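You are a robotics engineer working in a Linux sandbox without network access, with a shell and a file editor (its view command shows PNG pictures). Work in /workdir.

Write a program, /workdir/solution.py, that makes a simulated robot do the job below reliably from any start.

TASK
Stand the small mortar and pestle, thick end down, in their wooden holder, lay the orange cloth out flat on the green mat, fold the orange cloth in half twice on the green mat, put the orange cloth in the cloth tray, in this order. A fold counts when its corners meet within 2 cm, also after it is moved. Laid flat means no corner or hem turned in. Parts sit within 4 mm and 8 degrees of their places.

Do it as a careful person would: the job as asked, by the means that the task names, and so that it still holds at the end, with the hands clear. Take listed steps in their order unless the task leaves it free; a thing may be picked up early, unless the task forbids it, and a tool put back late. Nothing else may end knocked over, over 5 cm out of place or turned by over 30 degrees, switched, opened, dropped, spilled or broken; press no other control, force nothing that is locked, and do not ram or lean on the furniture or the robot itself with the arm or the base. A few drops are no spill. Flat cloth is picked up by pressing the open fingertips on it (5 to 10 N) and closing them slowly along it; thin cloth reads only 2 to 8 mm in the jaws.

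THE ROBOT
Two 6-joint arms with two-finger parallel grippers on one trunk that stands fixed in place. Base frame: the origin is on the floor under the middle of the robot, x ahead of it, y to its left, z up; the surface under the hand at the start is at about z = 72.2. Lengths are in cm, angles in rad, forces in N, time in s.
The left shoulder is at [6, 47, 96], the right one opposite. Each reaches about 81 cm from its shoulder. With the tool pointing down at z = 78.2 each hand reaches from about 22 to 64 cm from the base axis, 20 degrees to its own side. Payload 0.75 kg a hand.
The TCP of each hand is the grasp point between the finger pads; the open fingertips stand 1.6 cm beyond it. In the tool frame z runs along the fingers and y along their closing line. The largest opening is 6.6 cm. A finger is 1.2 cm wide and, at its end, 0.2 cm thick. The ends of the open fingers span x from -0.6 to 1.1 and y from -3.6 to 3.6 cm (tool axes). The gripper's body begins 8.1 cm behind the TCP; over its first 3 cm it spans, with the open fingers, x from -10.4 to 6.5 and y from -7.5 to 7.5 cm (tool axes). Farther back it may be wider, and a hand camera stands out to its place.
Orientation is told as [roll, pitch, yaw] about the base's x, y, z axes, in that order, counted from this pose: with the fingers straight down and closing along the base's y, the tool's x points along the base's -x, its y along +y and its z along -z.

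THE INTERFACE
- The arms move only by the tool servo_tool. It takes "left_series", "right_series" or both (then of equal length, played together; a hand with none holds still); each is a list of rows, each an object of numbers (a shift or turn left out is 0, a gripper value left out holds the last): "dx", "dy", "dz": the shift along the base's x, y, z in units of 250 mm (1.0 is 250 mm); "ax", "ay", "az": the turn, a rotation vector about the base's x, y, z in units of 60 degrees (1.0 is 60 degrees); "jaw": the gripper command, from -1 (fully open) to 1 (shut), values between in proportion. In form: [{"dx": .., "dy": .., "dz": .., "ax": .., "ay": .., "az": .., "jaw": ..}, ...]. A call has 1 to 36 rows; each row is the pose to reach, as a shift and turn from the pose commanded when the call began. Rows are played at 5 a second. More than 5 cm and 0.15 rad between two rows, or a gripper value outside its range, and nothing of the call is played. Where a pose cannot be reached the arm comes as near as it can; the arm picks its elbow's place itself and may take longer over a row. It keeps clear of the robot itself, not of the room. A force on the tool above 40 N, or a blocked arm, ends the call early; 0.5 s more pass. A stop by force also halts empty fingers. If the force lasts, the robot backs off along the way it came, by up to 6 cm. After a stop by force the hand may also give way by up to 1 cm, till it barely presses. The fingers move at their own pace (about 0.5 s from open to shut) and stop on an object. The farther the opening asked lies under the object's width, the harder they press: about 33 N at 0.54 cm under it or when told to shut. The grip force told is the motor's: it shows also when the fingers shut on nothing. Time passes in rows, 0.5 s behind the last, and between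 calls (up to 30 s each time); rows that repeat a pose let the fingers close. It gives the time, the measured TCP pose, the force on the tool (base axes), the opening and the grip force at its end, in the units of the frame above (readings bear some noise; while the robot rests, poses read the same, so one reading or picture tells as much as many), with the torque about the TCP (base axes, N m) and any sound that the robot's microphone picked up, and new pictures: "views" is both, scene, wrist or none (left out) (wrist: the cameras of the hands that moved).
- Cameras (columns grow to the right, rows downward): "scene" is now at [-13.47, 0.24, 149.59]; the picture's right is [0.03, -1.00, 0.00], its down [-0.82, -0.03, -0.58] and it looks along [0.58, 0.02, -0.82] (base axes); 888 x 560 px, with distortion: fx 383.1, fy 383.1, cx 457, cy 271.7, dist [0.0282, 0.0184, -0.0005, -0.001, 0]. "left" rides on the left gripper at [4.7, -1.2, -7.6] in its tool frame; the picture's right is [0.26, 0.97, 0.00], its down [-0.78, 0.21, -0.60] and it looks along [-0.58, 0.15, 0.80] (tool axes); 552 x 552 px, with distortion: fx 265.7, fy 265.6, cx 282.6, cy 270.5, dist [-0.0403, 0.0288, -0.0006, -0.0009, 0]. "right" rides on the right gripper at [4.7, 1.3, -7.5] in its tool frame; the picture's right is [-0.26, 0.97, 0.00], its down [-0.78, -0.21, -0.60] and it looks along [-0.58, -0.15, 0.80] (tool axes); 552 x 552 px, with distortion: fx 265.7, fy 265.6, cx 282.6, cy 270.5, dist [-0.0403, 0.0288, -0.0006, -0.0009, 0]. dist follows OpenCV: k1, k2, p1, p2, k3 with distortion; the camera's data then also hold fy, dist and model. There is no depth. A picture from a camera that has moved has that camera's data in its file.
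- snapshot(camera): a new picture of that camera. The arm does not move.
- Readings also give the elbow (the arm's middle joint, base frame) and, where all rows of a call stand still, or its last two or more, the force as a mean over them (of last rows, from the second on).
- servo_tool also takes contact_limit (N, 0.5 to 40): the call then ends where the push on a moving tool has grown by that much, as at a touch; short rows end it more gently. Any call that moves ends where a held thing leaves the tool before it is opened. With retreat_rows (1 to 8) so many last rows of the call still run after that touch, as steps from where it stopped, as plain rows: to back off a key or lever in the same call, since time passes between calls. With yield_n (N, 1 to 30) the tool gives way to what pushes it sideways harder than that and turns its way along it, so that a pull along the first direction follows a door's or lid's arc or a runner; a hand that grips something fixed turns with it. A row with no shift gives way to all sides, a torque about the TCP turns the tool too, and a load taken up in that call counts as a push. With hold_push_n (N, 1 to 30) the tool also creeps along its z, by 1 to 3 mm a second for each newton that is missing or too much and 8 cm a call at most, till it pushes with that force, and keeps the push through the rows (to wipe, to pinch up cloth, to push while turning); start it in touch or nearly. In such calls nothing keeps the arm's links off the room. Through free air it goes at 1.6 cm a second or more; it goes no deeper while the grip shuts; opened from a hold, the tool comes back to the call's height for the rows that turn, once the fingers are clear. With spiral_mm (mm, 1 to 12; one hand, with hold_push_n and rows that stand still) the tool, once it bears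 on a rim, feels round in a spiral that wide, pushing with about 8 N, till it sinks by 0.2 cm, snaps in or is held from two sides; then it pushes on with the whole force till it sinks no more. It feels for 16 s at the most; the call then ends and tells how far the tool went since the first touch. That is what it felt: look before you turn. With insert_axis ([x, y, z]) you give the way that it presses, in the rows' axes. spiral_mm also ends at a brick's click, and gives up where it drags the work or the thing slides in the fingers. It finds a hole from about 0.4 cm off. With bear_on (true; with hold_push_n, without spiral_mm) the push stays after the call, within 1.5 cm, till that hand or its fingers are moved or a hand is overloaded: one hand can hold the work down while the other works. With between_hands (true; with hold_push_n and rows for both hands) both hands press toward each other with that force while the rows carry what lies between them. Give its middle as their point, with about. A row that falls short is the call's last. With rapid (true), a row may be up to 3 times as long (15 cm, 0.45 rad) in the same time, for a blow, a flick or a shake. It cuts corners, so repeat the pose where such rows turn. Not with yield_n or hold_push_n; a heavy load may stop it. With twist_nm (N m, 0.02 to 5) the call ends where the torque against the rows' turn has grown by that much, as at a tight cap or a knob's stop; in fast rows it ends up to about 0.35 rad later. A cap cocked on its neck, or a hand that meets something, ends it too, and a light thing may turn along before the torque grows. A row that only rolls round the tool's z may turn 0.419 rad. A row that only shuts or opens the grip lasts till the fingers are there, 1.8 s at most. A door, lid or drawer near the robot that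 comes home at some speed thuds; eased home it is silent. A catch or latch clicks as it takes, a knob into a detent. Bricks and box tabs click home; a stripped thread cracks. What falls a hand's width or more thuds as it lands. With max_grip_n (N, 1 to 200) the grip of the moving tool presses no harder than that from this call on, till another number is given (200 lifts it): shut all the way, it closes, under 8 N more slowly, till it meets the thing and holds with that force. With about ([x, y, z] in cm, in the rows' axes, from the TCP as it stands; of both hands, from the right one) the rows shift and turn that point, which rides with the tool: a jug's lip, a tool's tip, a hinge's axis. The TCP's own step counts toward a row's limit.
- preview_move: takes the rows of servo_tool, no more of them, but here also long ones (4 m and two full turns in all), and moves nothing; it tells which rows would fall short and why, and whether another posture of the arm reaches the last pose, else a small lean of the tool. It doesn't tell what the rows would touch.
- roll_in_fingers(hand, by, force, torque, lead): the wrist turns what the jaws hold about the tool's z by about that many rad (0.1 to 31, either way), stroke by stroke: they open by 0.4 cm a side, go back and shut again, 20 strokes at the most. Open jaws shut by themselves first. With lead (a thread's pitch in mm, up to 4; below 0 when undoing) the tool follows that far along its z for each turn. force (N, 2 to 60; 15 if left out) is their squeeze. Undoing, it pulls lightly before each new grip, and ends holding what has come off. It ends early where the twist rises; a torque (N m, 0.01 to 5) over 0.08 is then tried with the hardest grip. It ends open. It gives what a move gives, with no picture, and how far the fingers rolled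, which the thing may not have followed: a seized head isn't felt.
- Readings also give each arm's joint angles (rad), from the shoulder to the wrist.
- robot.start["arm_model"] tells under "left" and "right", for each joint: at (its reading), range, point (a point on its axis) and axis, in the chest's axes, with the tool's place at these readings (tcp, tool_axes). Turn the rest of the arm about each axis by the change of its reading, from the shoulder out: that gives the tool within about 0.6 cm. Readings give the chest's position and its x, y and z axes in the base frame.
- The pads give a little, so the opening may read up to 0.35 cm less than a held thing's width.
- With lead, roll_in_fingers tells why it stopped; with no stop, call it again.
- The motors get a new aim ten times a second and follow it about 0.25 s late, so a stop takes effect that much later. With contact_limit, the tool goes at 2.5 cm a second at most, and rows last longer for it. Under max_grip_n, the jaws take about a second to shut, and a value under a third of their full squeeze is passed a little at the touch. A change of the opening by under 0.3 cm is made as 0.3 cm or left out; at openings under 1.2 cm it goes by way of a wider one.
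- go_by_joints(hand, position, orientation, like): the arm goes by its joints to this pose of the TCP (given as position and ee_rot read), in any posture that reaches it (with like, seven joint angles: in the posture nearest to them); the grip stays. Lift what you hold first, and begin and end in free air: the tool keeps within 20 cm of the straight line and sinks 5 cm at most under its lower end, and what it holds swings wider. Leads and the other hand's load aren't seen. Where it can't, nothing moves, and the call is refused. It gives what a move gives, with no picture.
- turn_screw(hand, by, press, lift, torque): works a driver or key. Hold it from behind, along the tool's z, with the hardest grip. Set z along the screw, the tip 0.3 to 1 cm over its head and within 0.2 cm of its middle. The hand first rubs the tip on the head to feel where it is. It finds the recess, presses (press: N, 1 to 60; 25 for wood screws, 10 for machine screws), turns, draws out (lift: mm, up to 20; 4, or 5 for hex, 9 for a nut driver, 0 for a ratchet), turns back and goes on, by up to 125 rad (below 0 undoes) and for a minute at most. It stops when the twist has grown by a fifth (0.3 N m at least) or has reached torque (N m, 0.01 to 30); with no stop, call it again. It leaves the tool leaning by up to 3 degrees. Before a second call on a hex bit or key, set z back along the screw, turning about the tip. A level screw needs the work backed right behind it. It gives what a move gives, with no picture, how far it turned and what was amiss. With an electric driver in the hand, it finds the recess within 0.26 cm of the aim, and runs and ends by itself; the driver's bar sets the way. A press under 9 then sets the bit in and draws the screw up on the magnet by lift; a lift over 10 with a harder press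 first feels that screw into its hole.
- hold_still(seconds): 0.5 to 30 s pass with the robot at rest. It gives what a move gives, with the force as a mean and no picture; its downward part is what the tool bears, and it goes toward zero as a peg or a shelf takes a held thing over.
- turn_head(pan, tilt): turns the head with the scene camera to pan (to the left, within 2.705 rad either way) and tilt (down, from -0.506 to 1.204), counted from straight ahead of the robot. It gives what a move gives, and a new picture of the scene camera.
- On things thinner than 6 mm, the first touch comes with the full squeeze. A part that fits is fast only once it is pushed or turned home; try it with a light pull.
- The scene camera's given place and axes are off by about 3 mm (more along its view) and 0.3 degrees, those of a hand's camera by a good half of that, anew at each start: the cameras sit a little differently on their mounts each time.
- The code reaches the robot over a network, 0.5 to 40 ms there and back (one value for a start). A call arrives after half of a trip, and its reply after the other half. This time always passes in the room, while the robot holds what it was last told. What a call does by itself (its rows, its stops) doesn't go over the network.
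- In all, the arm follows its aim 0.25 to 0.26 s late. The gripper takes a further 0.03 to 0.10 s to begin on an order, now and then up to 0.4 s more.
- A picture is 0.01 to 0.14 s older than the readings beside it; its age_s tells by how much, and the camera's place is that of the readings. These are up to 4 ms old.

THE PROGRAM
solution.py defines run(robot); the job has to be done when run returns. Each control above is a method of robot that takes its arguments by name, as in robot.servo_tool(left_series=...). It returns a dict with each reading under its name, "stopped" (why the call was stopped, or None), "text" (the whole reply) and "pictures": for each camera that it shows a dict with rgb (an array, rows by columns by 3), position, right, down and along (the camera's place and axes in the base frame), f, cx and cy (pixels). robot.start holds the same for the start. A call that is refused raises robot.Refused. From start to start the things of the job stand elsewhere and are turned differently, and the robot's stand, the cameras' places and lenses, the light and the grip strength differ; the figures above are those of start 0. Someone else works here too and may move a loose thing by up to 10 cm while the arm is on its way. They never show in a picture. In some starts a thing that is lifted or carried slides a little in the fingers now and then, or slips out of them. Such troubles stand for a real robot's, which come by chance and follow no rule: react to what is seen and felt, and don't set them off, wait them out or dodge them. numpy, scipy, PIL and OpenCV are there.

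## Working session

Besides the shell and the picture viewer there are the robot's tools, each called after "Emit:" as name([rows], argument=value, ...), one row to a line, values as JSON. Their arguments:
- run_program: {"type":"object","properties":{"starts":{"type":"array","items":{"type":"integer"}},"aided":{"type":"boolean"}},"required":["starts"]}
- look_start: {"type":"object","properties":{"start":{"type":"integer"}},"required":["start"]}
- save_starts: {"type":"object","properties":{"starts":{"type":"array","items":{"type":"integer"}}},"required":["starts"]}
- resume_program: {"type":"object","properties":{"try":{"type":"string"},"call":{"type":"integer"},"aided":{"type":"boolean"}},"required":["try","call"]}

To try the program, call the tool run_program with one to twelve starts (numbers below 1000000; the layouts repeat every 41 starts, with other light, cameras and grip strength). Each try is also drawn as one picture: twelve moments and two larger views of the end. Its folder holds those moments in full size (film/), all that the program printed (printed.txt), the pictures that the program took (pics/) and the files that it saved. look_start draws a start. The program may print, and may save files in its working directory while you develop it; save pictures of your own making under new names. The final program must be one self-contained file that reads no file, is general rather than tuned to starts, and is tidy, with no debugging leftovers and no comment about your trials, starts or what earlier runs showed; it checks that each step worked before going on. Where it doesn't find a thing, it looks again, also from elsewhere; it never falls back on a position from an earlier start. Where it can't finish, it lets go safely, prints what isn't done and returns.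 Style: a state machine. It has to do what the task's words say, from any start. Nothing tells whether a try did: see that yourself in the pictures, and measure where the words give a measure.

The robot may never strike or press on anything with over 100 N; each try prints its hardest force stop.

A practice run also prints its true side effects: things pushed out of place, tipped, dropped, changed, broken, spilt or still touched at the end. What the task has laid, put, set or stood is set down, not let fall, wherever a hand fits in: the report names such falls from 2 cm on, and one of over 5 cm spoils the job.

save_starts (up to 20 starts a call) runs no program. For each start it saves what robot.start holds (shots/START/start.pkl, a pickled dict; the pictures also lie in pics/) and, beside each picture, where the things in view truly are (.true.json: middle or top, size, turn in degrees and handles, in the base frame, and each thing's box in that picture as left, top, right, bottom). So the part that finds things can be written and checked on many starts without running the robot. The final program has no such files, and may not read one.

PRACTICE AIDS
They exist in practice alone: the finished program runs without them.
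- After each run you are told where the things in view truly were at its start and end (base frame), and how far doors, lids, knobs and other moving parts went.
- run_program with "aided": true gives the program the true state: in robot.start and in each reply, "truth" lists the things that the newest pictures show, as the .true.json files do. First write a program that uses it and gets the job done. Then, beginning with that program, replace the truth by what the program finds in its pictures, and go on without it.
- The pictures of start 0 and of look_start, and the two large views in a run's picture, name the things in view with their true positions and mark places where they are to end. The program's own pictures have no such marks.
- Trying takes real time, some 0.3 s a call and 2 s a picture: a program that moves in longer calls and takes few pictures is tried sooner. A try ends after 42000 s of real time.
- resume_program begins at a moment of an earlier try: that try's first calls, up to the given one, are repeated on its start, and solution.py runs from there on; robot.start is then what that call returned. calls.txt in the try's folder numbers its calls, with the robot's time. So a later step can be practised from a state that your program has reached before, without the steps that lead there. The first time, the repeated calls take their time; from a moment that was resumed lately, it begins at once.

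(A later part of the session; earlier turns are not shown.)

View /tmp/m.png

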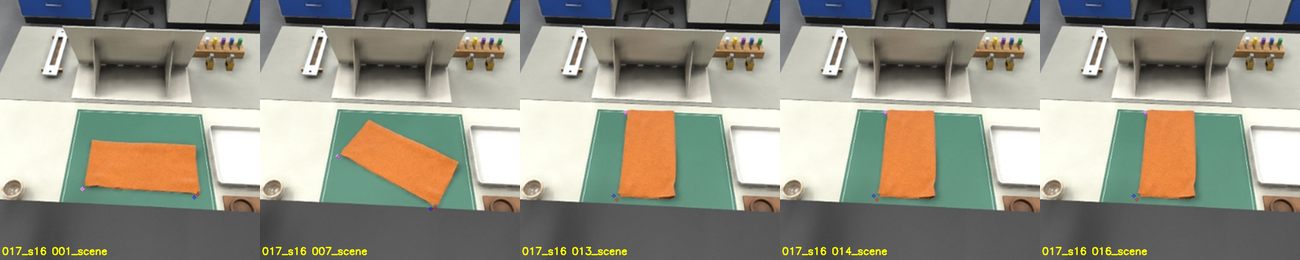

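```bash
cd /workdir; ls src dev runs; wc -l src/* dev/*.py; cat src/10_core.py
```

```text
dev:
a1.py
a2.py
a3.py
a4.py
a5.py
a6.py
build.sh
e1.py
e10.py
e11.py
e12.py
e2.py
e3.py
e4.py
e5.py
e6.py
e7.py
e8.py
e9.py
geo.py
harness.py
lg
lib0.py
mont.py
ocol.py
sol.py
tips.py
top.py
vw.py
xcal.py
xcloth.py
xjob.py
xscoop.py

runs:
002_start0
003_start0
003_start15
003_start17
003_start4
004_start15
004_start17
004_start4
005_start15
005_start4
006_start0
006_start15
006_start16
006_start4
006_start6
006_start7
007_start3
008_start3
009_start0
009_start1
009_start11
009_start15
009_start16
009_start17
009_start4
009_start5
009_start6
009_start7
009_start8
009_start9
010_start16
011_start16
012_start16
013_start16
014_start16
015_start16
016_start16
017_start16

src:
10_core.py
20_mat.py
30_bench.py
50_cloth.py
60_handle.py
80_job.py
   374 src/10_core.py
   188 src/20_mat.py
    43 src/30_bench.py
    99 src/50_cloth.py
   167 src/60_handle.py
   186 src/80_job.py
    28 dev/a1.py
    36 dev/a2.py
    22 dev/a3.py
    24 dev/a4.py
    18 dev/a5.py
    33 dev/a6.py
    25 dev/e1.py
    55 dev/e10.py
    25 dev/e11.py
     4 dev/e12.py
    27 dev/e2.py
    22 dev/e3.py
    13 dev/e4.py
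    36 dev/e5.py
    15 dev/e6.py
    55 dev/e7.py
    30 dev/e8.py
    73 dev/e9.py
    77 dev/geo.py
    54 dev/harness.py
    48 dev/lib0.py
    19 dev/mont.py
    17 dev/ocol.py
  1057 dev/sol.py
    11 dev/tips.py
    25 dev/top.py
    25 dev/vw.py
    20 dev/xcal.py
     8 dev/xcloth.py
    32 dev/xjob.py
    34 dev/xscoop.py
  3025 total
import cv2
import numpy as np
from scipy.ndimage import gaussian_filter1d
from scipy.optimize import least_squares
from scipy.spatial.transform import Rotation

cv2.setNumThreads(1)

# Lengths are in cm and angles in rad, in the base frame.
MAT_Z = 72.2
TABLE_Z = 72.0
MAT_HALF = np.array([20.0, 21.0])
MAT_LINE_INSET = 0.85
DECK_X = 18.0
DECK_Z = 84.3

HANDS = ("left", "right")
SIDE = {"left": 1.0, "right": -1.0}
OTHER = {"left": "right", "right": "left"}
FULL_OPENING = 6.6
FINGERTIP = np.array([0.3, 0.0, 1.6])
FINGER_OUTLINE = np.array([[0.53, 4.5, 1.6], [0.84, 3.3, 1.6], [-0.15, 3.3, 1.6], [-1.46, 4.0, 1.6]])
FINGERS_DOWN = np.diag([-1.0, 1.0, -1.0])
JOINT_FRICTION = np.array([0.0012, 0.005, 0.008, 0.003, 0.003, 0.002])
SHOULDER_FRICTION_PER_CM = 0.00017
SHOULDER_SAG_PER_CM = 0.0003
ROW_TIME = 0.2
ROW_FIELDS = ("dx", "dy", "dz", "ax", "ay", "az", "jaw")
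ROW_UNITS = np.repeat([25.0, np.pi / 3, -FULL_OPENING / 2], [3, 3, 1])
MAX_ROWS = 36


class Trouble(Exception):
    """A step did not come out as intended."""


# ---------------------------------------------------------------- geometry

def turn(vector):
    return cv2.Rodrigues(np.asarray(vector, float))[0]


def turn_between(new, old):
    return Rotation.from_matrix(new @ old.T).as_rotvec()


def norm(vectors):
    return np.linalg.norm(vectors, axis=-1)


def unit(vectors):
    return vectors / (norm(vectors)[..., None] + 1e-9)


def heading(angle):
    return np.stack([np.cos(angle), np.sin(angle)], -1)


def bearing(vectors):
    return np.arctan2(vectors[..., 1], vectors[..., 0])


def left_of(vectors):
    return np.stack([-vectors[..., 1], vectors[..., 0]], -1)


def turned(vectors, angle):
    return vectors * np.cos(angle) + left_of(vectors) * np.sin(angle)


def wrap(angle, period=2 * np.pi):
    return (angle + period / 2) % period - period / 2


def pose(xy, z, yaw=0.0, lean=(0.0, 0.0)):
    """Place of the point between the fingertips, yaw, and the way the fingers lean from straight down."""
    return np.array([xy[0], xy[1], z, yaw, lean[0], lean[1]], float)


def raised(base, by):
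    return base + pose((0, 0), by)


def shifted(base, by, lean=(0.0, 0.0)):
    return base + pose(by, 0, 0, lean)


def backed_off(base, by):
    return base - by * np.r_[tool_axes(base)[:, 2], 0, 0, 0]


def tool_axes(hand_pose):
    return turn([hand_pose[5], -hand_pose[4], 0]) @ turn([0, 0, hand_pose[3]]) @ FINGERS_DOWN


# ---------------------------------------------------------------- cameras and arms

class View:
    """A picture with the best known pose of its camera."""

    def __init__(self, picture):
        self.rgb = np.ascontiguousarray(picture["rgb"])
        self.place = np.array(picture["position"], float)
        axes = np.column_stack([picture["right"], picture["down"], picture["along"]])
        self.axes = Rotation.from_matrix(axes).as_matrix()
        self.focal = np.array([picture["f"], picture.get("fy", picture["f"])], float)
        self.middle = np.array([picture["cx"], picture["cy"]], float)
        self.distortion = np.array(picture.get("dist", np.zeros(5)), float)
        self.tool = None

    def rays(self, pixels):
        """Directions through pixels, in the camera's axes."""
        ideal = (np.asarray(pixels, float).reshape(-1, 1, 2) - self.middle) / self.focal
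        flat = cv2.undistortPoints(ideal, np.eye(3), self.distortion).reshape(-1, 2)
        return np.column_stack([flat, np.ones(len(flat))])

    def on_plane(self, pixels, z):
        rays = self.rays(pixels) @ self.axes.T
        return self.place[:2] + rays[:, :2] * ((z - self.place[2]) / np.minimum(rays[:, 2], -1e-3))[:, None]

    def pixels(self, points):
        local = (np.asarray(points, float) - self.place) @ self.axes
        depth = np.maximum(local[..., 2], 1e-3)
        x, y = np.clip(local[..., 0] / depth, -3, 3), np.clip(local[..., 1] / depth, -3, 3)
        k1, k2, p1, p2, k3 = self.distortion
        r2 = x * x + y * y
        radial = 1 + r2 * (k1 + r2 * (k2 + r2 * k3))
        u = x * radial + 2 * p1 * x * y + p2 * (r2 + 2 * x * x)
        v = y * radial + p1 * (r2 + 2 * y * y) + 2 * p2 * x * y
        return np.stack([u, v], -1) * self.focal + self.middle


class Arm:
    """Kinematics of one arm, with the faults that make it differ from its readings."""

    # Joint offsets, base shift, base tilt, link stretch, camera shift, camera turn.
    FAULT_SPREAD = np.repeat([0.04, 0.25, 0.005, 0.12, 0.2, 0.003], [6, 3, 2, 2, 3, 3])
    NO_FAULTS = np.zeros(len(FAULT_SPREAD))

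    def __init__(self, hand, start):
        model = start["arm_model"][hand]
        chest = np.array(start["chest position"], float)
        self.hand = hand
        self.used = [i for i, axis in enumerate(model["axis"]) if any(axis)]
        self.axis = unit(np.array(model["axis"], float)[self.used])
        self.point = np.array(model["point"], float)[self.used] + chest
        self.at = np.array(model["at"], float)[self.used]
        self.limits = np.array(model["range"], float)[self.used]
        self.tcp = np.array(model["tcp"], float) + chest
        self.axes = Rotation.from_matrix(np.array(model["tool_axes"], float).T).as_matrix()
        self.shoulder = self.point[1]
        self.faults = self.NO_FAULTS.copy()
        self.drift = np.zeros(6)
        self.read(start)
        camera = View(start["pictures"][hand])
        place, axes, _ = self.chain(self.joints, self.NO_FAULTS)
        self.mount = axes.T @ (camera.place - place), axes.T @ camera.axes
        self.goal = self.measured(0.0)
        self.opening = FULL_OPENING
        self.anchor(self.joints)

    def chain(self, joints, faults):
        """TCP, tool axes and Jacobian."""
        axes, shift = np.eye(3), np.zeros(3)
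        hinges, pivots = np.empty((6, 3)), np.empty((6, 3))
        for i, angle in enumerate(joints + faults[:6] - self.at):
            hinges[i], pivots[i] = axes @ self.axis[i], axes @ self.point[i] + shift
            axes = axes @ turn(self.axis[i] * angle)
            shift = pivots[i] - axes @ self.point[i]
        place = axes @ self.tcp + shift
        jacobian = np.vstack([np.cross(hinges, place - pivots).T, hinges.T])
        place = place + faults[11:13] @ unit(pivots[[2, 4]] - pivots[[1, 2]])
        tilt = turn([faults[9], faults[10], 0])
        return pivots[0] + faults[6:9] + tilt @ (place - pivots[0]), tilt @ axes @ self.axes, jacobian

    def solve(self, place, axes, joints, faults):
        """Joint angles near the given ones for a tool pose."""
        weight = np.repeat([1.0, 20.0], 3)
        for _ in range(40):
            at, now, jacobian = self.chain(joints, faults)
            miss = np.r_[place - at, turn_between(axes, now)] * weight
            if norm(miss) < 0.01:
                break
            jacobian = jacobian * weight[:, None]
            step = np.linalg.solve(jacobian.T @ jacobian + 0.5 * np.eye(6), jacobian.T @ miss)
            joints = joints + step / max(1.0, np.abs(step).max() / 0.3)
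        return joints, norm(miss)

    def joints_for(self, hand_pose, near):
        axes = tool_axes(hand_pose)
        joints, miss = self.solve(hand_pose[:3] - axes @ FINGERTIP, axes, near, self.faults)
        if miss > 0.3 or np.any(joints < self.limits[:, 0]) or np.any(joints > self.limits[:, 1]):
            raise Trouble(f"the {self.hand} hand cannot reach {hand_pose.round(1)}")
        return joints

    def reaches(self, hand_pose):
        """Whether the wrist has room to spare at this pose."""
        upper, fore = norm(self.point[[2, 4]] - self.point[[1, 2]])
        length = norm(self.tcp - self.point[4]) + FINGERTIP[2]
        wrist = hand_pose[:3] - length * tool_axes(hand_pose)[:, 2] - self.shoulder
        span = norm(wrist)
        if span > upper + fore - 2.2:
            return False
        bend = np.arccos(np.clip((upper ** 2 + span ** 2 - fore ** 2) / (2 * upper * span), -1, 1))
        return np.arcsin(wrist[2] / span) + bend > 0.21

    def can_take(self, hand_pose):
        """Whether the arm comes to this pose in its usual posture, clear of the joints' ends."""
        if not self.reaches(hand_pose):
            return False
        swing = bearing(self.outward(hand_pose))
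        usual = np.array([SIDE[self.hand] * swing, 0.3, 1.3, 0.0, 1.4, SIDE[self.hand] * (swing - hand_pose[3])])
        try:
            joints = self.joints_for(hand_pose, usual)
        except Trouble:
            return False
        return abs(joints[3]) < 2.0 and 0.15 < joints[4] < self.limits[4, 1] - 0.1 and abs(joints[5]) < 2.9

    def outward(self, xy):
        return unit(np.asarray(xy[:2], float) - self.shoulder[:2])

    def within_reach(self, hand_pose):
        """The pose with the fingers leaning away from the shoulder as far as the reach calls for."""
        for lean in np.arange(0, 1.2, 0.03):
            leaning = hand_pose + pose((0, 0), 0, 0, lean * self.outward(hand_pose))
            if self.reaches(leaning):
                return leaning
        raise Trouble(f"the {self.hand} hand cannot reach {hand_pose[:3].round(1)}")

    def read(self, reply):
        axes = Rotation.from_euler("xyz", reply[self.hand + "_ee_rot"]).as_matrix() @ FINGERS_DOWN
        joints = np.array(reply[self.hand + "_joint angles"], float)[self.used]
        self.joints, _ = self.solve(np.array(reply[self.hand + "_position"]), axes, joints, self.NO_FAULTS)
        self.width = reply[self.hand + "_grip_width"]
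        self.force = np.array(reply[self.hand + "_contact_force"], float)

    def measured(self, near_yaw=None):
        """The pose that the hand has truly come to."""
        near_yaw = self.goal[3] if near_yaw is None else near_yaw
        place, axes, _ = self.chain(self.joints, self.faults)
        tip = place + axes @ FINGERTIP
        lean = unit(axes[:2, 2]) * np.arccos(np.clip(-axes[2, 2], -1, 1))
        upright = turn([-lean[1], lean[0], 0]) @ axes @ FINGERS_DOWN
        return pose(tip, tip[2], near_yaw + wrap(bearing(upright[:, 0]) - near_yaw), lean)

    def camera(self, joints, faults):
        place, axes, _ = self.chain(joints, faults)
        return place + axes @ (self.mount[0] + faults[13:16]), axes @ turn(faults[16:19]) @ self.mount[1]

    def lag(self, joints):
        """How far friction and weight keep each joint from its command."""
        place, axes, _ = self.chain(joints, self.NO_FAULTS)
        lever = norm((place - 15 * axes[:, 2] - self.shoulder)[:2]) * np.eye(6)[1]
        return JOINT_FRICTION + SHOULDER_FRICTION_PER_CM * lever, SHOULDER_SAG_PER_CM * lever

    def command(self, joints):
        """The pose to command for the arm to come to these joints."""
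        friction, sag = self.lag(joints)
        return self.chain(joints + friction * self.drift - sag, self.NO_FAULTS)[:2]

    def anchor(self, wanted):
        """Takes it that the arm, sent to the wanted joints, has come to rest in free air."""
        self.drift = np.clip(self.drift + (wanted - self.joints) / self.lag(self.joints)[0], -1, 1)
        self.aim = self.command(self.joints)

    def halt(self):
        """After a stop the robot commands the pose that it measures."""
        self.goal = self.measured()
        self.aim = self.chain(self.joints, self.NO_FAULTS)[:2]

    def commands(self, poses):
        joints = self.joints
        for hand_pose in poses:
            before, joints = joints, self.joints_for(hand_pose, joints)
            self.drift = np.clip(self.drift + (joints - before) / 0.001, -1, 1)
            yield self.command(joints)


class Rig:
    """Moves the hands through true poses and takes pictures."""

    def __init__(self, robot):
        self.robot = robot
        self.arms = {hand: Arm(hand, robot.start) for hand in HANDS}
        self.scene_shift = np.zeros(3)

    def look(self, camera):
        reply = self.robot.snapshot(camera=camera)
        view = View(reply["pictures"][camera])
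        if camera == "scene":
            view.place += self.scene_shift
        else:
            arm = self.arms[camera]
            if camera + "_position" in reply:
                arm.read(reply)
            view.place, view.axes = arm.camera(arm.joints, arm.faults)
            view.tool = arm.chain(arm.joints, arm.faults)[:2]
        return view

    def move(self, paths, speed=20.0, openings=None, touching=False, least_time=0.0, **options):
        """Takes hands through their waypoints together; returns why it was stopped, or None."""
        paths = {hand: np.vstack([self.arms[hand].goal, path]) for hand, path in paths.items()}
        longest = max(map(len, paths.values()))
        paths = {hand: np.pad(path, ((0, longest - len(path)), (0, 0)), "edge") for hand, path in paths.items()}
        steps = np.array([np.diff(path, axis=0) for path in paths.values()])
        spans = np.maximum(norm(steps[..., :3]) / speed, norm(steps[..., 3:]) / 0.62).max(0) + 1e-6
        knots = np.r_[0, np.cumsum(spans)]
        count = int(np.ceil(max(knots[-1] + min(knots[-1], 0.4), least_time) / ROW_TIME))
        pace = np.minimum(np.minimum(np.arange(1, count + 1), np.arange(count, 0, -1)), 3)
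        times = np.cumsum(pace) / pace.sum() * knots[-1]
        tracks = {}
        for hand, path in paths.items():
            poses = np.column_stack([np.interp(times, knots, column) for column in path.T])
            arm = self.arms[hand]
            widths = np.linspace(arm.opening, (openings or {}).get(hand, arm.opening), count + 1)[1:]
            tracks[hand] = [(*aim, width) for aim, width in zip(arm.commands(poses), widths)]
        stopped = self.play(tracks, **options)
        for hand, path in paths.items():
            arm = self.arms[hand]
            if not stopped:
                arm.goal = path[-1]
                if not touching:
                    arm.anchor(arm.joints_for(arm.goal, arm.joints))
        return stopped

    def play(self, tracks, **options):
        """Sends tracks of (place, axes, opening) in as many calls and rows as the robot's limits ask for."""
        arms = [self.arms[hand] for hand in tracks]
        ahead = list(zip(*tracks.values()))
        while ahead:
            rows = [np.array([np.r_[np.zeros(6), arm.opening] for arm in arms])]
            while ahead and len(rows) <= MAX_ROWS - 3 and norm(rows[-1][:, 3:6]).max() < 2.6:
                reached = ahead.pop(0)
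                row = np.array([np.r_[place - arm.aim[0], turn_between(axes, arm.aim[1]), opening]
                                for arm, (place, axes, opening) in zip(arms, reached)])
                step = row - rows[-1]
                parts = 1 + int(max(norm(step[:, :3]).max() / 4.9, norm(step[:, 3:6]).max() / 0.147))
                rows += list(np.linspace(rows[-1], row, parts + 1)[1:])
            values = np.array(rows[1:]) / ROW_UNITS + np.eye(7)[6]
            reply = self.robot.servo_tool(**options, **{
                arm.hand + "_series": [dict(zip(ROW_FIELDS, row)) for row in values[:, i].tolist()]
                for i, arm in enumerate(arms)})
            for arm, (place, axes, opening) in zip(arms, reached):
                arm.aim, arm.opening = (place, axes), opening
            for arm in self.arms.values():
                arm.read(reply)
            if reply["stopped"]:
                for arm in arms:
                    arm.halt()
                return reply["stopped"]
        return None

    def grip(self, openings, steps=1, **options):
        """Moves only the fingers."""
        tracks = {}
        for hand, opening in openings.items():
            arm = self.arms[hand]
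            tracks[hand] = [(*arm.aim, width) for width in np.linspace(arm.opening, opening, steps + 1)[1:]]
        return self.play(tracks, **options)

    def settle(self, hands, within=0.15):
        """Works off what is left between the hands and their goals."""
        for _ in range(4):
            off = [hand for hand in hands if norm((self.arms[hand].measured() - self.arms[hand].goal)[:3]) > within]
            if not off:
                return
            self.move({hand: self.arms[hand].goal for hand in off})

    def wait(self, seconds):
        reply = self.robot.hold_still(seconds=seconds)
        for arm in self.arms.values():
            arm.read(reply)
```

```bash
cd /workdir; cat src/20_mat.py src/30_bench.py
```

```text
# ---------------------------------------------------------------- pictures

def disk(radius):
    return cv2.getStructuringElement(cv2.MORPH_ELLIPSE, (2 * radius + 1, 2 * radius + 1))


def sample(image, pixels, method=cv2.INTER_LINEAR):
    """Values of an image at any array of pixels; zero outside it."""
    flat = np.asarray(pixels, np.float32).reshape(-1, 2)
    padded = np.pad(flat, ((0, -len(flat) % 256), (0, 0))).reshape(-1, 256, 2)
    values = cv2.remap(image, padded, None, method).reshape((-1,) + image.shape[2:])
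    return values[:len(flat)].reshape(np.shape(pixels)[:-1] + image.shape[2:])


def channels(view, blur=0.8):
    return cv2.split(cv2.GaussianBlur(view.rgb.astype(np.float32), (0, 0), blur) + 4)


def outlines(mask, least_area):
    """Outer outlines of a mask's parts, the largest first."""
    found = cv2.findContours(mask.astype(np.uint8), cv2.RETR_EXTERNAL, cv2.CHAIN_APPROX_NONE)[0]
    return [part[:, 0] for part in sorted(found, key=cv2.contourArea, reverse=True)
            if cv2.contourArea(part) > least_area]


def fit_line(points):
    """A point on, and the direction of, the line that most of the points follow."""
    line = cv2.fitLine(np.asarray(points, np.float32), cv2.DIST_L1, 0, 0.001, 0.001).ravel().astype(float)
    return line[2:], line[:2]


def crossing(first, second):
    normals = left_of(np.array([first[1], second[1]]))
    return np.linalg.lstsq(normals, [normals[0] @ first[0], normals[1] @ second[0]], rcond=None)[0]


# ---------------------------------------------------------------- the mat, and calibration on it

MAT_NORMALS = np.array([[0, -1], [1, 0], [0, 1], [-1, 0]], float)


def green_mask(view):
    red, green, blue = channels(view)
    mask = ((green > 1.2 * red) & (green > 0.93 * blue) & (green > 35)).astype(np.uint8)
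    return cv2.morphologyEx(cv2.morphologyEx(mask, cv2.MORPH_CLOSE, disk(5)), cv2.MORPH_OPEN, disk(4))


def find_mat(view):
    """Middle and yaw of the mat from its far edge and sides, as the deck may hide its near edge."""
    for outline in outlines(green_mask(view), 3000):
        points = view.on_plane(outline, MAT_Z)
        yaw = wrap(np.radians(cv2.minAreaRect(points.astype(np.float32))[2]), np.pi / 2)
        ahead, across = points @ heading(yaw), points @ left_of(heading(yaw))
        if abs(np.ptp(across) - 2 * MAT_HALF[1]) < 3 and 25 < np.ptp(ahead) < 2 * MAT_HALF[0] + 3:
            middle = (ahead.max() - MAT_HALF[0]) * heading(yaw)
            return np.r_[middle + (across.max() + across.min()) / 2 * left_of(heading(yaw)), yaw]
    return None


def mat_corners(mat, inset):
    local = (MAT_HALF - inset) * np.array([[-1, -1], [1, -1], [1, 1], [-1, 1]])
    return mat[:2] + local @ turn([0, 0, mat[2]])[:2, :2].T


def line_peak(offsets, profile, scale):
    """Where the white line lies in a brightness profile across the mat's edge; scale is pixels per cm."""
    ground = np.interp(-1.3 * scale - 3, offsets, profile)
    if ground < 25 or profile[offsets > 3].min() < 1.2 * ground:
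        return None
    for i in np.nonzero((offsets > -1.3 * scale - 2) & (offsets < -0.6 * scale + 2))[0]:
        top = profile[i]
        if profile[i - 1] < top >= profile[i + 1] and top > 1.12 * ground:
            dip = profile[i:i + int(4 * scale)].min()
            if top - dip > 0.35 * (top - ground):
                weights = profile - (top + max(ground, dip)) / 2
                run = np.cumsum(weights <= 0)
                return np.average(offsets, weights=np.where(run == run[i], np.maximum(weights, 0), 0))
    return None


def mat_lines(view, mat):
    """The white border lines in a picture: for each side seen, its number and two rays onto it."""
    grey = sum(channels(view, 0.5)) / 3
    offsets = np.arange(-26, 7.01, 0.25)
    marks = [[] for _ in MAT_NORMALS]
    for outline in outlines(green_mask(view), 600):
        points = gaussian_filter1d(outline.astype(float), 3, axis=0, mode="wrap")
        along = unit(np.roll(points, -4, 0) - np.roll(points, 4, 0))[::4]
        points, out = points[::4], left_of(along)
        here = view.on_plane(points, MAT_Z)
        normal = left_of(unit(view.on_plane(points + along, MAT_Z) - here))
        pitch = ((view.on_plane(points + out, MAT_Z) - here) * normal).sum(1)
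        facing = normal * np.sign(pitch)[:, None] @ turn([0, 0, mat[2]])[:2, :2] @ MAT_NORMALS.T
        profiles = np.mean([sample(grey, (points + k * along)[:, None] + out[:, None] * offsets[:, None],
                                   cv2.INTER_CUBIC) for k in range(-2, 3)], 0)
        for i in np.nonzero((facing.max(1) > 0.93) & (np.abs(pitch) > 1 / 18) & (np.abs(pitch) < 1 / 2.2))[0]:
            offset = line_peak(offsets, profiles[i], 1 / abs(pitch[i]))
            if offset is not None:
                marks[facing[i].argmax()].append(points[i] + offset * out[i])
    lines = []
    for side, pixels in enumerate(marks):
        if len(pixels) >= 8:
            flat = view.rays(pixels)[:, :2] * view.focal[0]
            origin, way = fit_line(flat)
            spread = ((flat - origin) @ way)[np.abs((flat - origin) @ left_of(way)) < 0.6]
            if len(spread) >= max(8, 0.6 * len(pixels)):
                ends = origin + np.percentile(spread, [10, 90])[:, None] * way
                lines.append((side, np.column_stack([ends, [view.focal[0]] * 2])))
    return lines


def fingertip_corners(brightness, outline):
    """Snaps a finger's predicted outline to the picture and returns the two corners of its tip."""
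    for reach in (12, 5, 3):
        offsets = np.arange(-reach, reach + 0.01, 0.25)
        lines = []
        for start, end in zip(outline, outline[1:]):
            way = unit(end - start)
            out = left_of(way) * np.sign(left_of(way) @ (start + end - 2 * outline.mean(0)))
            points = start + np.linspace(0.25, 0.75, 9)[:, None] * (end - start)
            profiles = sample(brightness, points[:, None] + out * offsets[:, None], cv2.INTER_CUBIC)
            edge = offsets[np.gradient(np.log(profiles + 20), axis=1).argmax(1)]
            lines.append((start + np.median(edge) * out, way) if reach > 5 else fit_line(points + out * edge[:, None]))
        corners = np.array([crossing(lines[0], lines[1]), crossing(lines[1], lines[2])])
        outline = outline + (corners - outline[1:3])[[0, 0, 1, 1]]
    return outline[1:3]


class Calibration:
    """Fits both arms' faults and the mat's pose to the mat's lines and the fingertips in hand pictures."""

    def __init__(self, rig, mat):
        self.rig = rig
        self.mat = self.first_mat = mat
        self.sightings = []
        self.fingertips = {hand: [] for hand in HANDS}

    def add(self, hand, view):
        """Notes what a picture just taken shows; returns the number of lines in it."""
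        arm = self.rig.arms[hand]
        lines = mat_lines(view, self.mat)
        if lines:
            self.sightings.append((hand, arm.joints, lines))
        if arm.width > FULL_OPENING - 0.05:
            place, axes = view.tool
            brightness = np.max(channels(view), 0)
            corners = [fingertip_corners(brightness, view.pixels(place + FINGER_OUTLINE * (1, side, 1) @ axes.T))
                       for side in (1, -1)]
            self.fingertips[hand].append(view.rays(np.vstack(corners)) * view.focal[0])
        return len(lines)

    def unpack(self, values):
        faults = dict(zip(HANDS, values[3:].reshape(2, -1) * Arm.FAULT_SPREAD))
        return self.first_mat + values[:3] * (0.8, 0.8, 0.01), faults

    def misses(self, values):
        """Pixels between what the pictures show and what these values predict."""
        mat, faults = self.unpack(values)
        corners = np.column_stack([mat_corners(mat, MAT_LINE_INSET), [MAT_Z] * 4])
        misses = []
        for hand, joints, lines in self.sightings:
            place, axes = self.rig.arms[hand].camera(joints, faults[hand])
            planes = np.cross(corners - place, np.roll(corners, -1, 0) - place) @ axes
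            misses += [rays @ planes[side] / norm(planes[side, :2]) for side, rays in lines]
        tips = np.vstack([FINGER_OUTLINE[1:3], FINGER_OUTLINE[1:3] * (1, -1, 1)])
        for hand, seen in self.fingertips.items():
            if seen:
                mount, rays = self.rig.arms[hand].mount, np.median(seen, 0)
                local = (tips - mount[0] - faults[hand][13:16]) @ turn(faults[hand][16:19]) @ mount[1]
                misses.append((local[:, :2] / local[:, 2:] * rays[:, 2:] - rays[:, :2]).ravel() / 2)
        return np.concatenate(misses)

    def fit(self):
        """Updates the arms and the mat; returns the typical miss in pixels."""
        def residuals(values):
            misses = self.misses(values) / 0.5
            return np.r_[misses / (1 + (misses / 2) ** 2) ** 0.25, values]

        start = np.r_[(self.mat - self.first_mat) / (0.8, 0.8, 0.01),
                      np.ravel([self.rig.arms[hand].faults / Arm.FAULT_SPREAD for hand in HANDS])]
        values = least_squares(residuals, start, max_nfev=20, ftol=1e-3).x
        self.mat, faults = self.unpack(values)
        for hand in HANDS:
            self.rig.arms[hand].faults = faults[hand]
        self.rig.scene_shift = np.r_[self.mat[:2] - self.first_mat[:2], 0]
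        return np.percentile(np.abs(self.misses(values)), 80)


# ---------------------------------------------------------------- room for the hands

def hand_points(hand_pose, opening):
    """Points on the outside of a hand: fingers, rail, camera and the bracket opposite it."""
    half = opening / 2
    side = [(x, half + 0.3, 1.6) for x in (-0.5, 1.1)] + [(x, half + 0.9, -1.0) for x in (-1.0, 1.3)]
    side += [(x, half + 2.2, -7.0) for x in (-1.5, 1.5)] + [(x, 7.5, z) for x in (-2, 2) for z in (-8.1, -10)]
    side += [(6.5, 3, -8.1), (5.5, 3, -6.8), (6.5, 3, -12), (-10.4, 2.5, -9), (-10.4, 2.5, -13), (-6, 2.5, -9)]
    points = np.vstack([side, np.array(side) * (1, -1, 1)])
    return hand_pose[:3] + (points - FINGERTIP) @ tool_axes(hand_pose).T


def hands_apart(poses):
    first, second = (hand_points(hand_pose, FULL_OPENING) for hand_pose in poses)
    return norm(first[:, None] - second).min() > 4.5 and (first.mean(0) - second.mean(0))[:2] @ (poses[0] - poses[1])[:2] > 0


class Bench:
    """What is known to stand on the table, as boxes of middle, yaw, half sizes and top."""

    def __init__(self, mat):
        self.mat = mat
        self.boxes = {"mat": (mat[:2], mat[2], MAT_HALF, 0.0)}

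    def covers(self, name, xy, margin):
        middle, yaw, half, _ = self.boxes[name]
        local = (np.asarray(xy)[..., :2] - middle) @ turn([0, 0, yaw])[:2, :2]
        return np.all(np.abs(local) < np.add(half, margin), -1)

    def has_room(self, hand_pose, opening, ignoring=()):
        points = hand_points(hand_pose, opening)
        x, _, z = points.T
        blocked = (x < DECK_X) & (z < DECK_Z) | (x > self.mat[0] + MAT_HALF[0] + 4)
        for name, box in self.boxes.items():
            if name not in ignoring:
                blocked |= self.covers(name, points, 0.7) & (z < box[3] + 0.7)
        return not blocked.any()


def parked(hand):
    return pose((28, 44 * SIDE[hand]), 98, -0.3 * SIDE[hand])
```

```bash
cd /workdir; cat src/50_cloth.py src/60_handle.py
```

```text
# ---------------------------------------------------------------- seeing the cloth

CLOTH_SIDE = 30.0
OUTLINE_STEP = 0.25


def warmth(view):
    """How orange each pixel is: below zero on the mat, about zero on grey, and nothing where it is dark."""
    red, green, blue = channels(view)
    return np.where(red > 60, np.log(red * red / (green * blue)), -1).astype(np.float32)


def resampled(points):
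    """A closed outline, counter-clockwise, in even steps."""
    points = np.vstack([points, points[:1]])
    if cv2.contourArea(points.astype(np.float32), True) < 0:
        points = points[::-1]
    run = np.r_[0, np.cumsum(norm(np.diff(points, axis=0)))]
    return np.column_stack([np.interp(np.arange(0, run[-1], OUTLINE_STEP), run, column) for column in points.T])


def cloth_outline(view, bench, around=None, z=MAT_Z + 0.2):
    """Outline of the largest orange patch on the table, or round one place, as if it lay at the given height."""
    middle, half, step = (bench.mat[:2] + (1, 7), (26, 53), 0.2) if around is None else (around, (8, 8), 0.1)
    xs, ys = (np.arange(-half[i], half[i], step) + middle[i] for i in (0, 1))
    grid = np.stack(np.meshgrid(xs, ys, [z]), -1)[:, :, 0]
    mask = sample(warmth(view), view.pixels(grid)) > np.where(bench.covers("mat", grid, -1.5), 0.15, 0.52)
    mask &= ~bench.covers("holder", grid, 1.5)
    found = outlines(cv2.morphologyEx(mask.astype(np.uint8), cv2.MORPH_CLOSE, disk(2)), 10 / step ** 2)
    if not found:
        return None
    return resampled(gaussian_filter1d(found[0] * step + (xs[0], ys[0]), 1, axis=0, mode="wrap"))


def area_of(outline):
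    return cv2.contourArea(outline.astype(np.float32))


def inner_angles(outline, reach=4.0):
    steps = int(reach / OUTLINE_STEP)
    return (bearing(np.roll(outline, steps, 0) - outline) - bearing(np.roll(outline, -steps, 0) - outline)) % (2 * np.pi)


def tips_of(outline):
    """Indices of the outline's pointed places."""
    angles = gaussian_filter1d(inner_angles(outline, 3.0), 1, mode="wrap")
    sharpest = np.min([np.roll(angles, k) for k in range(-8, 9)], 0)
    return np.nonzero((angles <= sharpest) & (angles < 2.6))[0]


def straight_sides(outline):
    """Straight stretches between tips: their ends, the angles there, and how far they bulge."""
    angles, tips = inner_angles(outline), tips_of(outline)
    for first in tips:
        for second in tips:
            ends = outline[[first, second]]
            between = np.roll(outline, -first, 0)[:(second - first) % len(outline) + 1]
            bulge = np.abs((between - ends[0]) @ left_of(unit(ends[1] - ends[0]))).max()
            if norm(ends[1] - ends[0]) > 15 and bulge < 2.5:
                yield ends, angles[[first, second]], bulge


def rectangle_of(outline):
    """Near right, far right, far left and near left corner of the four lines that an outline follows."""
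    angle = wrap(np.radians(cv2.minAreaRect(outline.astype(np.float32))[2]), np.pi / 2)
    lines = []
    for normal in turned(MAT_NORMALS, angle):
        out, along = outline @ normal, outline @ left_of(normal)
        central = np.abs(2 * along - along.max() - along.min()) < 0.8 * np.ptp(along)
        lines.append(fit_line(outline[central & (out > out.max() - 0.3 * np.ptp(out))]))
    return np.array([crossing(lines[i - 1], lines[i]) for i in range(4)])


def side_lengths(corners):
    return norm(np.roll(corners, -1, 0) - corners)


def forward_of(corners):
    return unit(corners[1] + corners[2] - corners[0] - corners[3])


def depth_inside(outline, points):
    contour = outline.astype(np.float32)
    return np.array([cv2.pointPolygonTest(contour, point, True) for point in np.asarray(points, float).tolist()])


def tip_near(view, bench, xy):
    """The cloth's tip near a place, seen from close by."""
    outline = cloth_outline(view, bench, xy)
    tips = [] if outline is None else [i for i in tips_of(outline) if norm(outline[i] - xy) < 4]
    if not tips:
        raise Trouble("the cloth is not where it was")
    angles = inner_angles(outline)
    best = min(tips, key=lambda i: norm(outline[i] - xy) + 2 * angles[i])
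    sides = [fit_line(np.roll(outline, -best, 0)[way * np.arange(4, 15)]) for way in (1, -1)]
    sharp = crossing(*sides)
    return sharp if norm(sharp - outline[best]) < 1.0 else outline[best]


# ---------------------------------------------------------------- handling the cloth

LAYER = 0.2
PINCH_FORCE = 5.0
SLIDE_FORCE = 3.0
EMPTY_WIDTH = 0.1
NEAR_HEM_X = 26.4
AHEAD = np.array([1.0, 0.0])


class Pinch:
    """A hold on a hem: one fingertip pins the cloth a bite inside it while the other sweeps the hem up."""

    def __init__(self, hand, spot, out, along, bite, tilt, lean=0.0):
        self.hand, self.spot, self.out, self.along = hand, spot, out, along
        self.bite, self.tilt, self.lean = bite, tilt, lean
        self.opening = bite + 1.3

    def posed(self, xy, z, tilt, angle=0.0):
        """The hand's pose with the hem turned by an angle and the fingers tilted toward the way out."""
        along, out = turned(self.along, angle), turned(self.out, angle)
        usual = -0.8 * SIDE[self.hand]
        return pose(xy, z, usual + wrap(bearing(along) - usual), self.lean * along + tilt * out)

    def closing(self, opening):
        return self.posed(self.spot + self.out * opening / 2, MAT_Z + LAYER + 0.4 * self.lean, -self.tilt)

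    def fits(self, rig, bench):
        """Leans the hand along the hem till it reaches and has room; tells whether that worked."""
        for self.lean in np.arange(self.lean, 0.8, 0.04):
            poses = [raised(self.closing(opening), -0.3) for opening in (self.opening, 0.0)]
            if all(bench.has_room(each, self.opening) and rig.arms[self.hand].can_take(each) for each in poses):
                return True
        return False


def corner_pinch(hand, tip, angle, along, out, bite, tilt, inset=1.4):
    inset += bite / np.tan(np.clip(angle, 0.7, np.pi / 2))
    pinch = Pinch(hand, tip + along * inset - out * bite, out, along, bite, tilt)
    pinch.tip = tip
    return pinch


def side_pinches(rig, bench, ends, angles, bite, tilt, inset=1.4):
    """Pinches at both ends of a side that runs counter-clockwise round the cloth, or None if they don't fit."""
    way = unit(ends[1] - ends[0])
    hands = HANDS if way[1] < 0 else HANDS[::-1]
    pair = [corner_pinch(hand, tip, angle, along, -left_of(way), bite, tilt, inset)
            for hand, tip, angle, along in zip(hands, ends, angles, (way, -way))]
    span = norm(pair[0].spot - pair[1].spot)
    for pinch in pair:
        pinch.lean = max(0.05, np.arccos(min(1.0, (span - 6) / 30)) - np.pi / 4)
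    return pair if abs(way[1]) > 0.6 and all(pinch.fits(rig, bench) for pinch in pair) else None


def reachable(rig, paths):
    return {hand: [rig.arms[hand].within_reach(each) for each in np.atleast_2d(path)] for hand, path in paths.items()}


def travel(rig, paths, **options):
    """A move that nothing should stop."""
    stopped = rig.move(reachable(rig, paths), **options)
    if stopped:
        raise Trouble(stopped)


def withdraw(rig, hands=HANDS):
    """Takes open hands up and out of the scene camera's view."""
    paths = {}
    for hand in hands:
        now = rig.arms[hand].goal
        if norm(now - parked(hand)) > 0.5:
            paths[hand] = [backed_off(now, np.clip(82 - now[2], 0, 9)), parked(hand)]
    if paths:
        travel(rig, paths)


def aim_at_tips(rig, bench, pinches):
    """Looks at the tips from close by and moves the pinches to where the tips really are."""
    hovers = {pinch.hand: backed_off(pinch.closing(pinch.opening), 7) for pinch in pinches}
    travel(rig, {hand: [raised(hover, 5), hover] for hand, hover in hovers.items()},
           openings=dict.fromkeys(hovers, FULL_OPENING))
    for pinch in pinches:
        tip = tip_near(rig.look(pinch.hand), bench, pinch.tip)
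        pinch.spot, pinch.tip = pinch.spot + tip - pinch.tip, tip


def take_hems(rig, pinches):
    """Presses the open fingertips down and closes them, with the inner fingertip standing still."""
    opening = pinches[0].opening
    starts = {pinch.hand: pinch.closing(opening) for pinch in pinches}
    travel(rig, {hand: backed_off(start, 3.5) for hand, start in starts.items()}, openings=dict.fromkeys(starts, opening))
    rig.move({hand: raised(start, 0.1) for hand, start in starts.items()}, speed=6, touching=True)
    openings = np.r_[[opening] * 3, np.linspace(opening, 0, int(opening / 0.4) + 1), 0, 0]
    tracks = {}
    for pinch in pinches:
        aims = rig.arms[pinch.hand].commands([pinch.closing(each) for each in np.r_[openings[1:], 0]])
        tracks[pinch.hand] = [(*aim, each) for aim, each in zip(aims, openings)]
    if rig.play(tracks, hold_push_n=PINCH_FORCE):
        rig.grip(dict.fromkeys(starts, 0.0))
    for pinch in pinches:
        rig.arms[pinch.hand].goal = pinch.closing(0.0)


def carry(rig, paths, speed=14.0):
    """Moves hands that hold the cloth, and makes sure that they still do."""
    paths = reachable(rig, paths)
    for _ in range(3):
        stopped = rig.move(paths, speed=speed)
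        if any(rig.arms[hand].width < EMPTY_WIDTH for hand in paths):
            raise Trouble("the cloth is not in the fingers")
        if not stopped:
            return
        hand = next(iter(paths))
        nearest = np.argmin(norm(np.array(paths[hand])[:, :3] - rig.arms[hand].goal[:3]))
        paths = {hand: path[nearest:] for hand, path in paths.items()}
    raise Trouble(stopped)


def drop_hems(rig, hands, way, bite):
    """Opens the fingers just above the table and strokes the upright hems over, so that they fall flat."""
    starts = {hand: rig.arms[hand].goal for hand in hands}
    rig.move(reachable(rig, {hand: shifted(start, 0.5 * way) for hand, start in starts.items()}),
             openings=dict.fromkeys(hands, 1.6))
    rig.move(reachable(rig, {hand: shifted(start, (bite + 1.6) * way, 0.1 * way) for hand, start in starts.items()}),
             speed=6)


def laying_curve(run, drop):
    """Ways gone and heights left along which a hanging cloth comes down stretched."""
    shares = np.linspace(0, 1, 9)
    return zip(run * shares, drop * (1 - shares ** 1.25) ** 0.8)


def slide(rig, bench, outline, middle, goal, angle):
    """Slides the cloth under two fingertips so that its middle comes to the goal, turned by an angle."""
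    low, high = outline.min(0), outline.max(0)
    spots = np.mgrid[low[0]:high[0]:0.7, low[1]:high[1]:0.7].reshape(2, -1).T
    spots = spots[depth_inside(outline, spots) > 2.6] - middle
    furthest = bench.mat[0] + MAT_HALF[0] + 1 - norm(outline - middle).max()
    detour = min(0.0, furthest - (middle[0] + goal[0]) / 2) * min(1.0, abs(angle)) * AHEAD
    shares = np.linspace(0, 1, 7)
    middles = middle + np.outer(shares, goal - middle) + np.outer(np.sin(np.pi * shares), detour)

    def path_of(hand, lean):
        arm = rig.arms[hand]
        for spot in spots[np.argsort(-SIDE[hand] * spots @ heading(np.pi / 2 - angle / 2) + 0.1 * norm(spots))]:
            places = [at + turned(spot, share * angle) for at, share in zip(middles, shares)]
            path = [pose(xy, MAT_Z + 2 * LAYER, 0.0, lean * arm.outward(xy)) for xy in places]
            if all(arm.reaches(each) and bench.has_room(each, 0.0) for each in path):
                return path
        return None

    for lean in (0.45, 0.6, 0.75):
        paths = {hand: path_of(hand, lean) for hand in HANDS}
        if all(paths.values()) and all(map(hands_apart, zip(*paths.values()))):
            break
    else:
        raise Trouble("the hands cannot slide the cloth from where it lies")
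    shut = dict.fromkeys(HANDS, 0.0)
    travel(rig, {hand: [backed_off(path[0], 10), raised(path[0], 2)] for hand, path in paths.items()}, openings=shut)
    rig.move({hand: path[0] for hand, path in paths.items()}, speed=6, touching=True)
    rig.grip(shut, steps=2, hold_push_n=SLIDE_FORCE)
    rig.move(paths, speed=8, touching=True, hold_push_n=SLIDE_FORCE)
    withdraw(rig)
```

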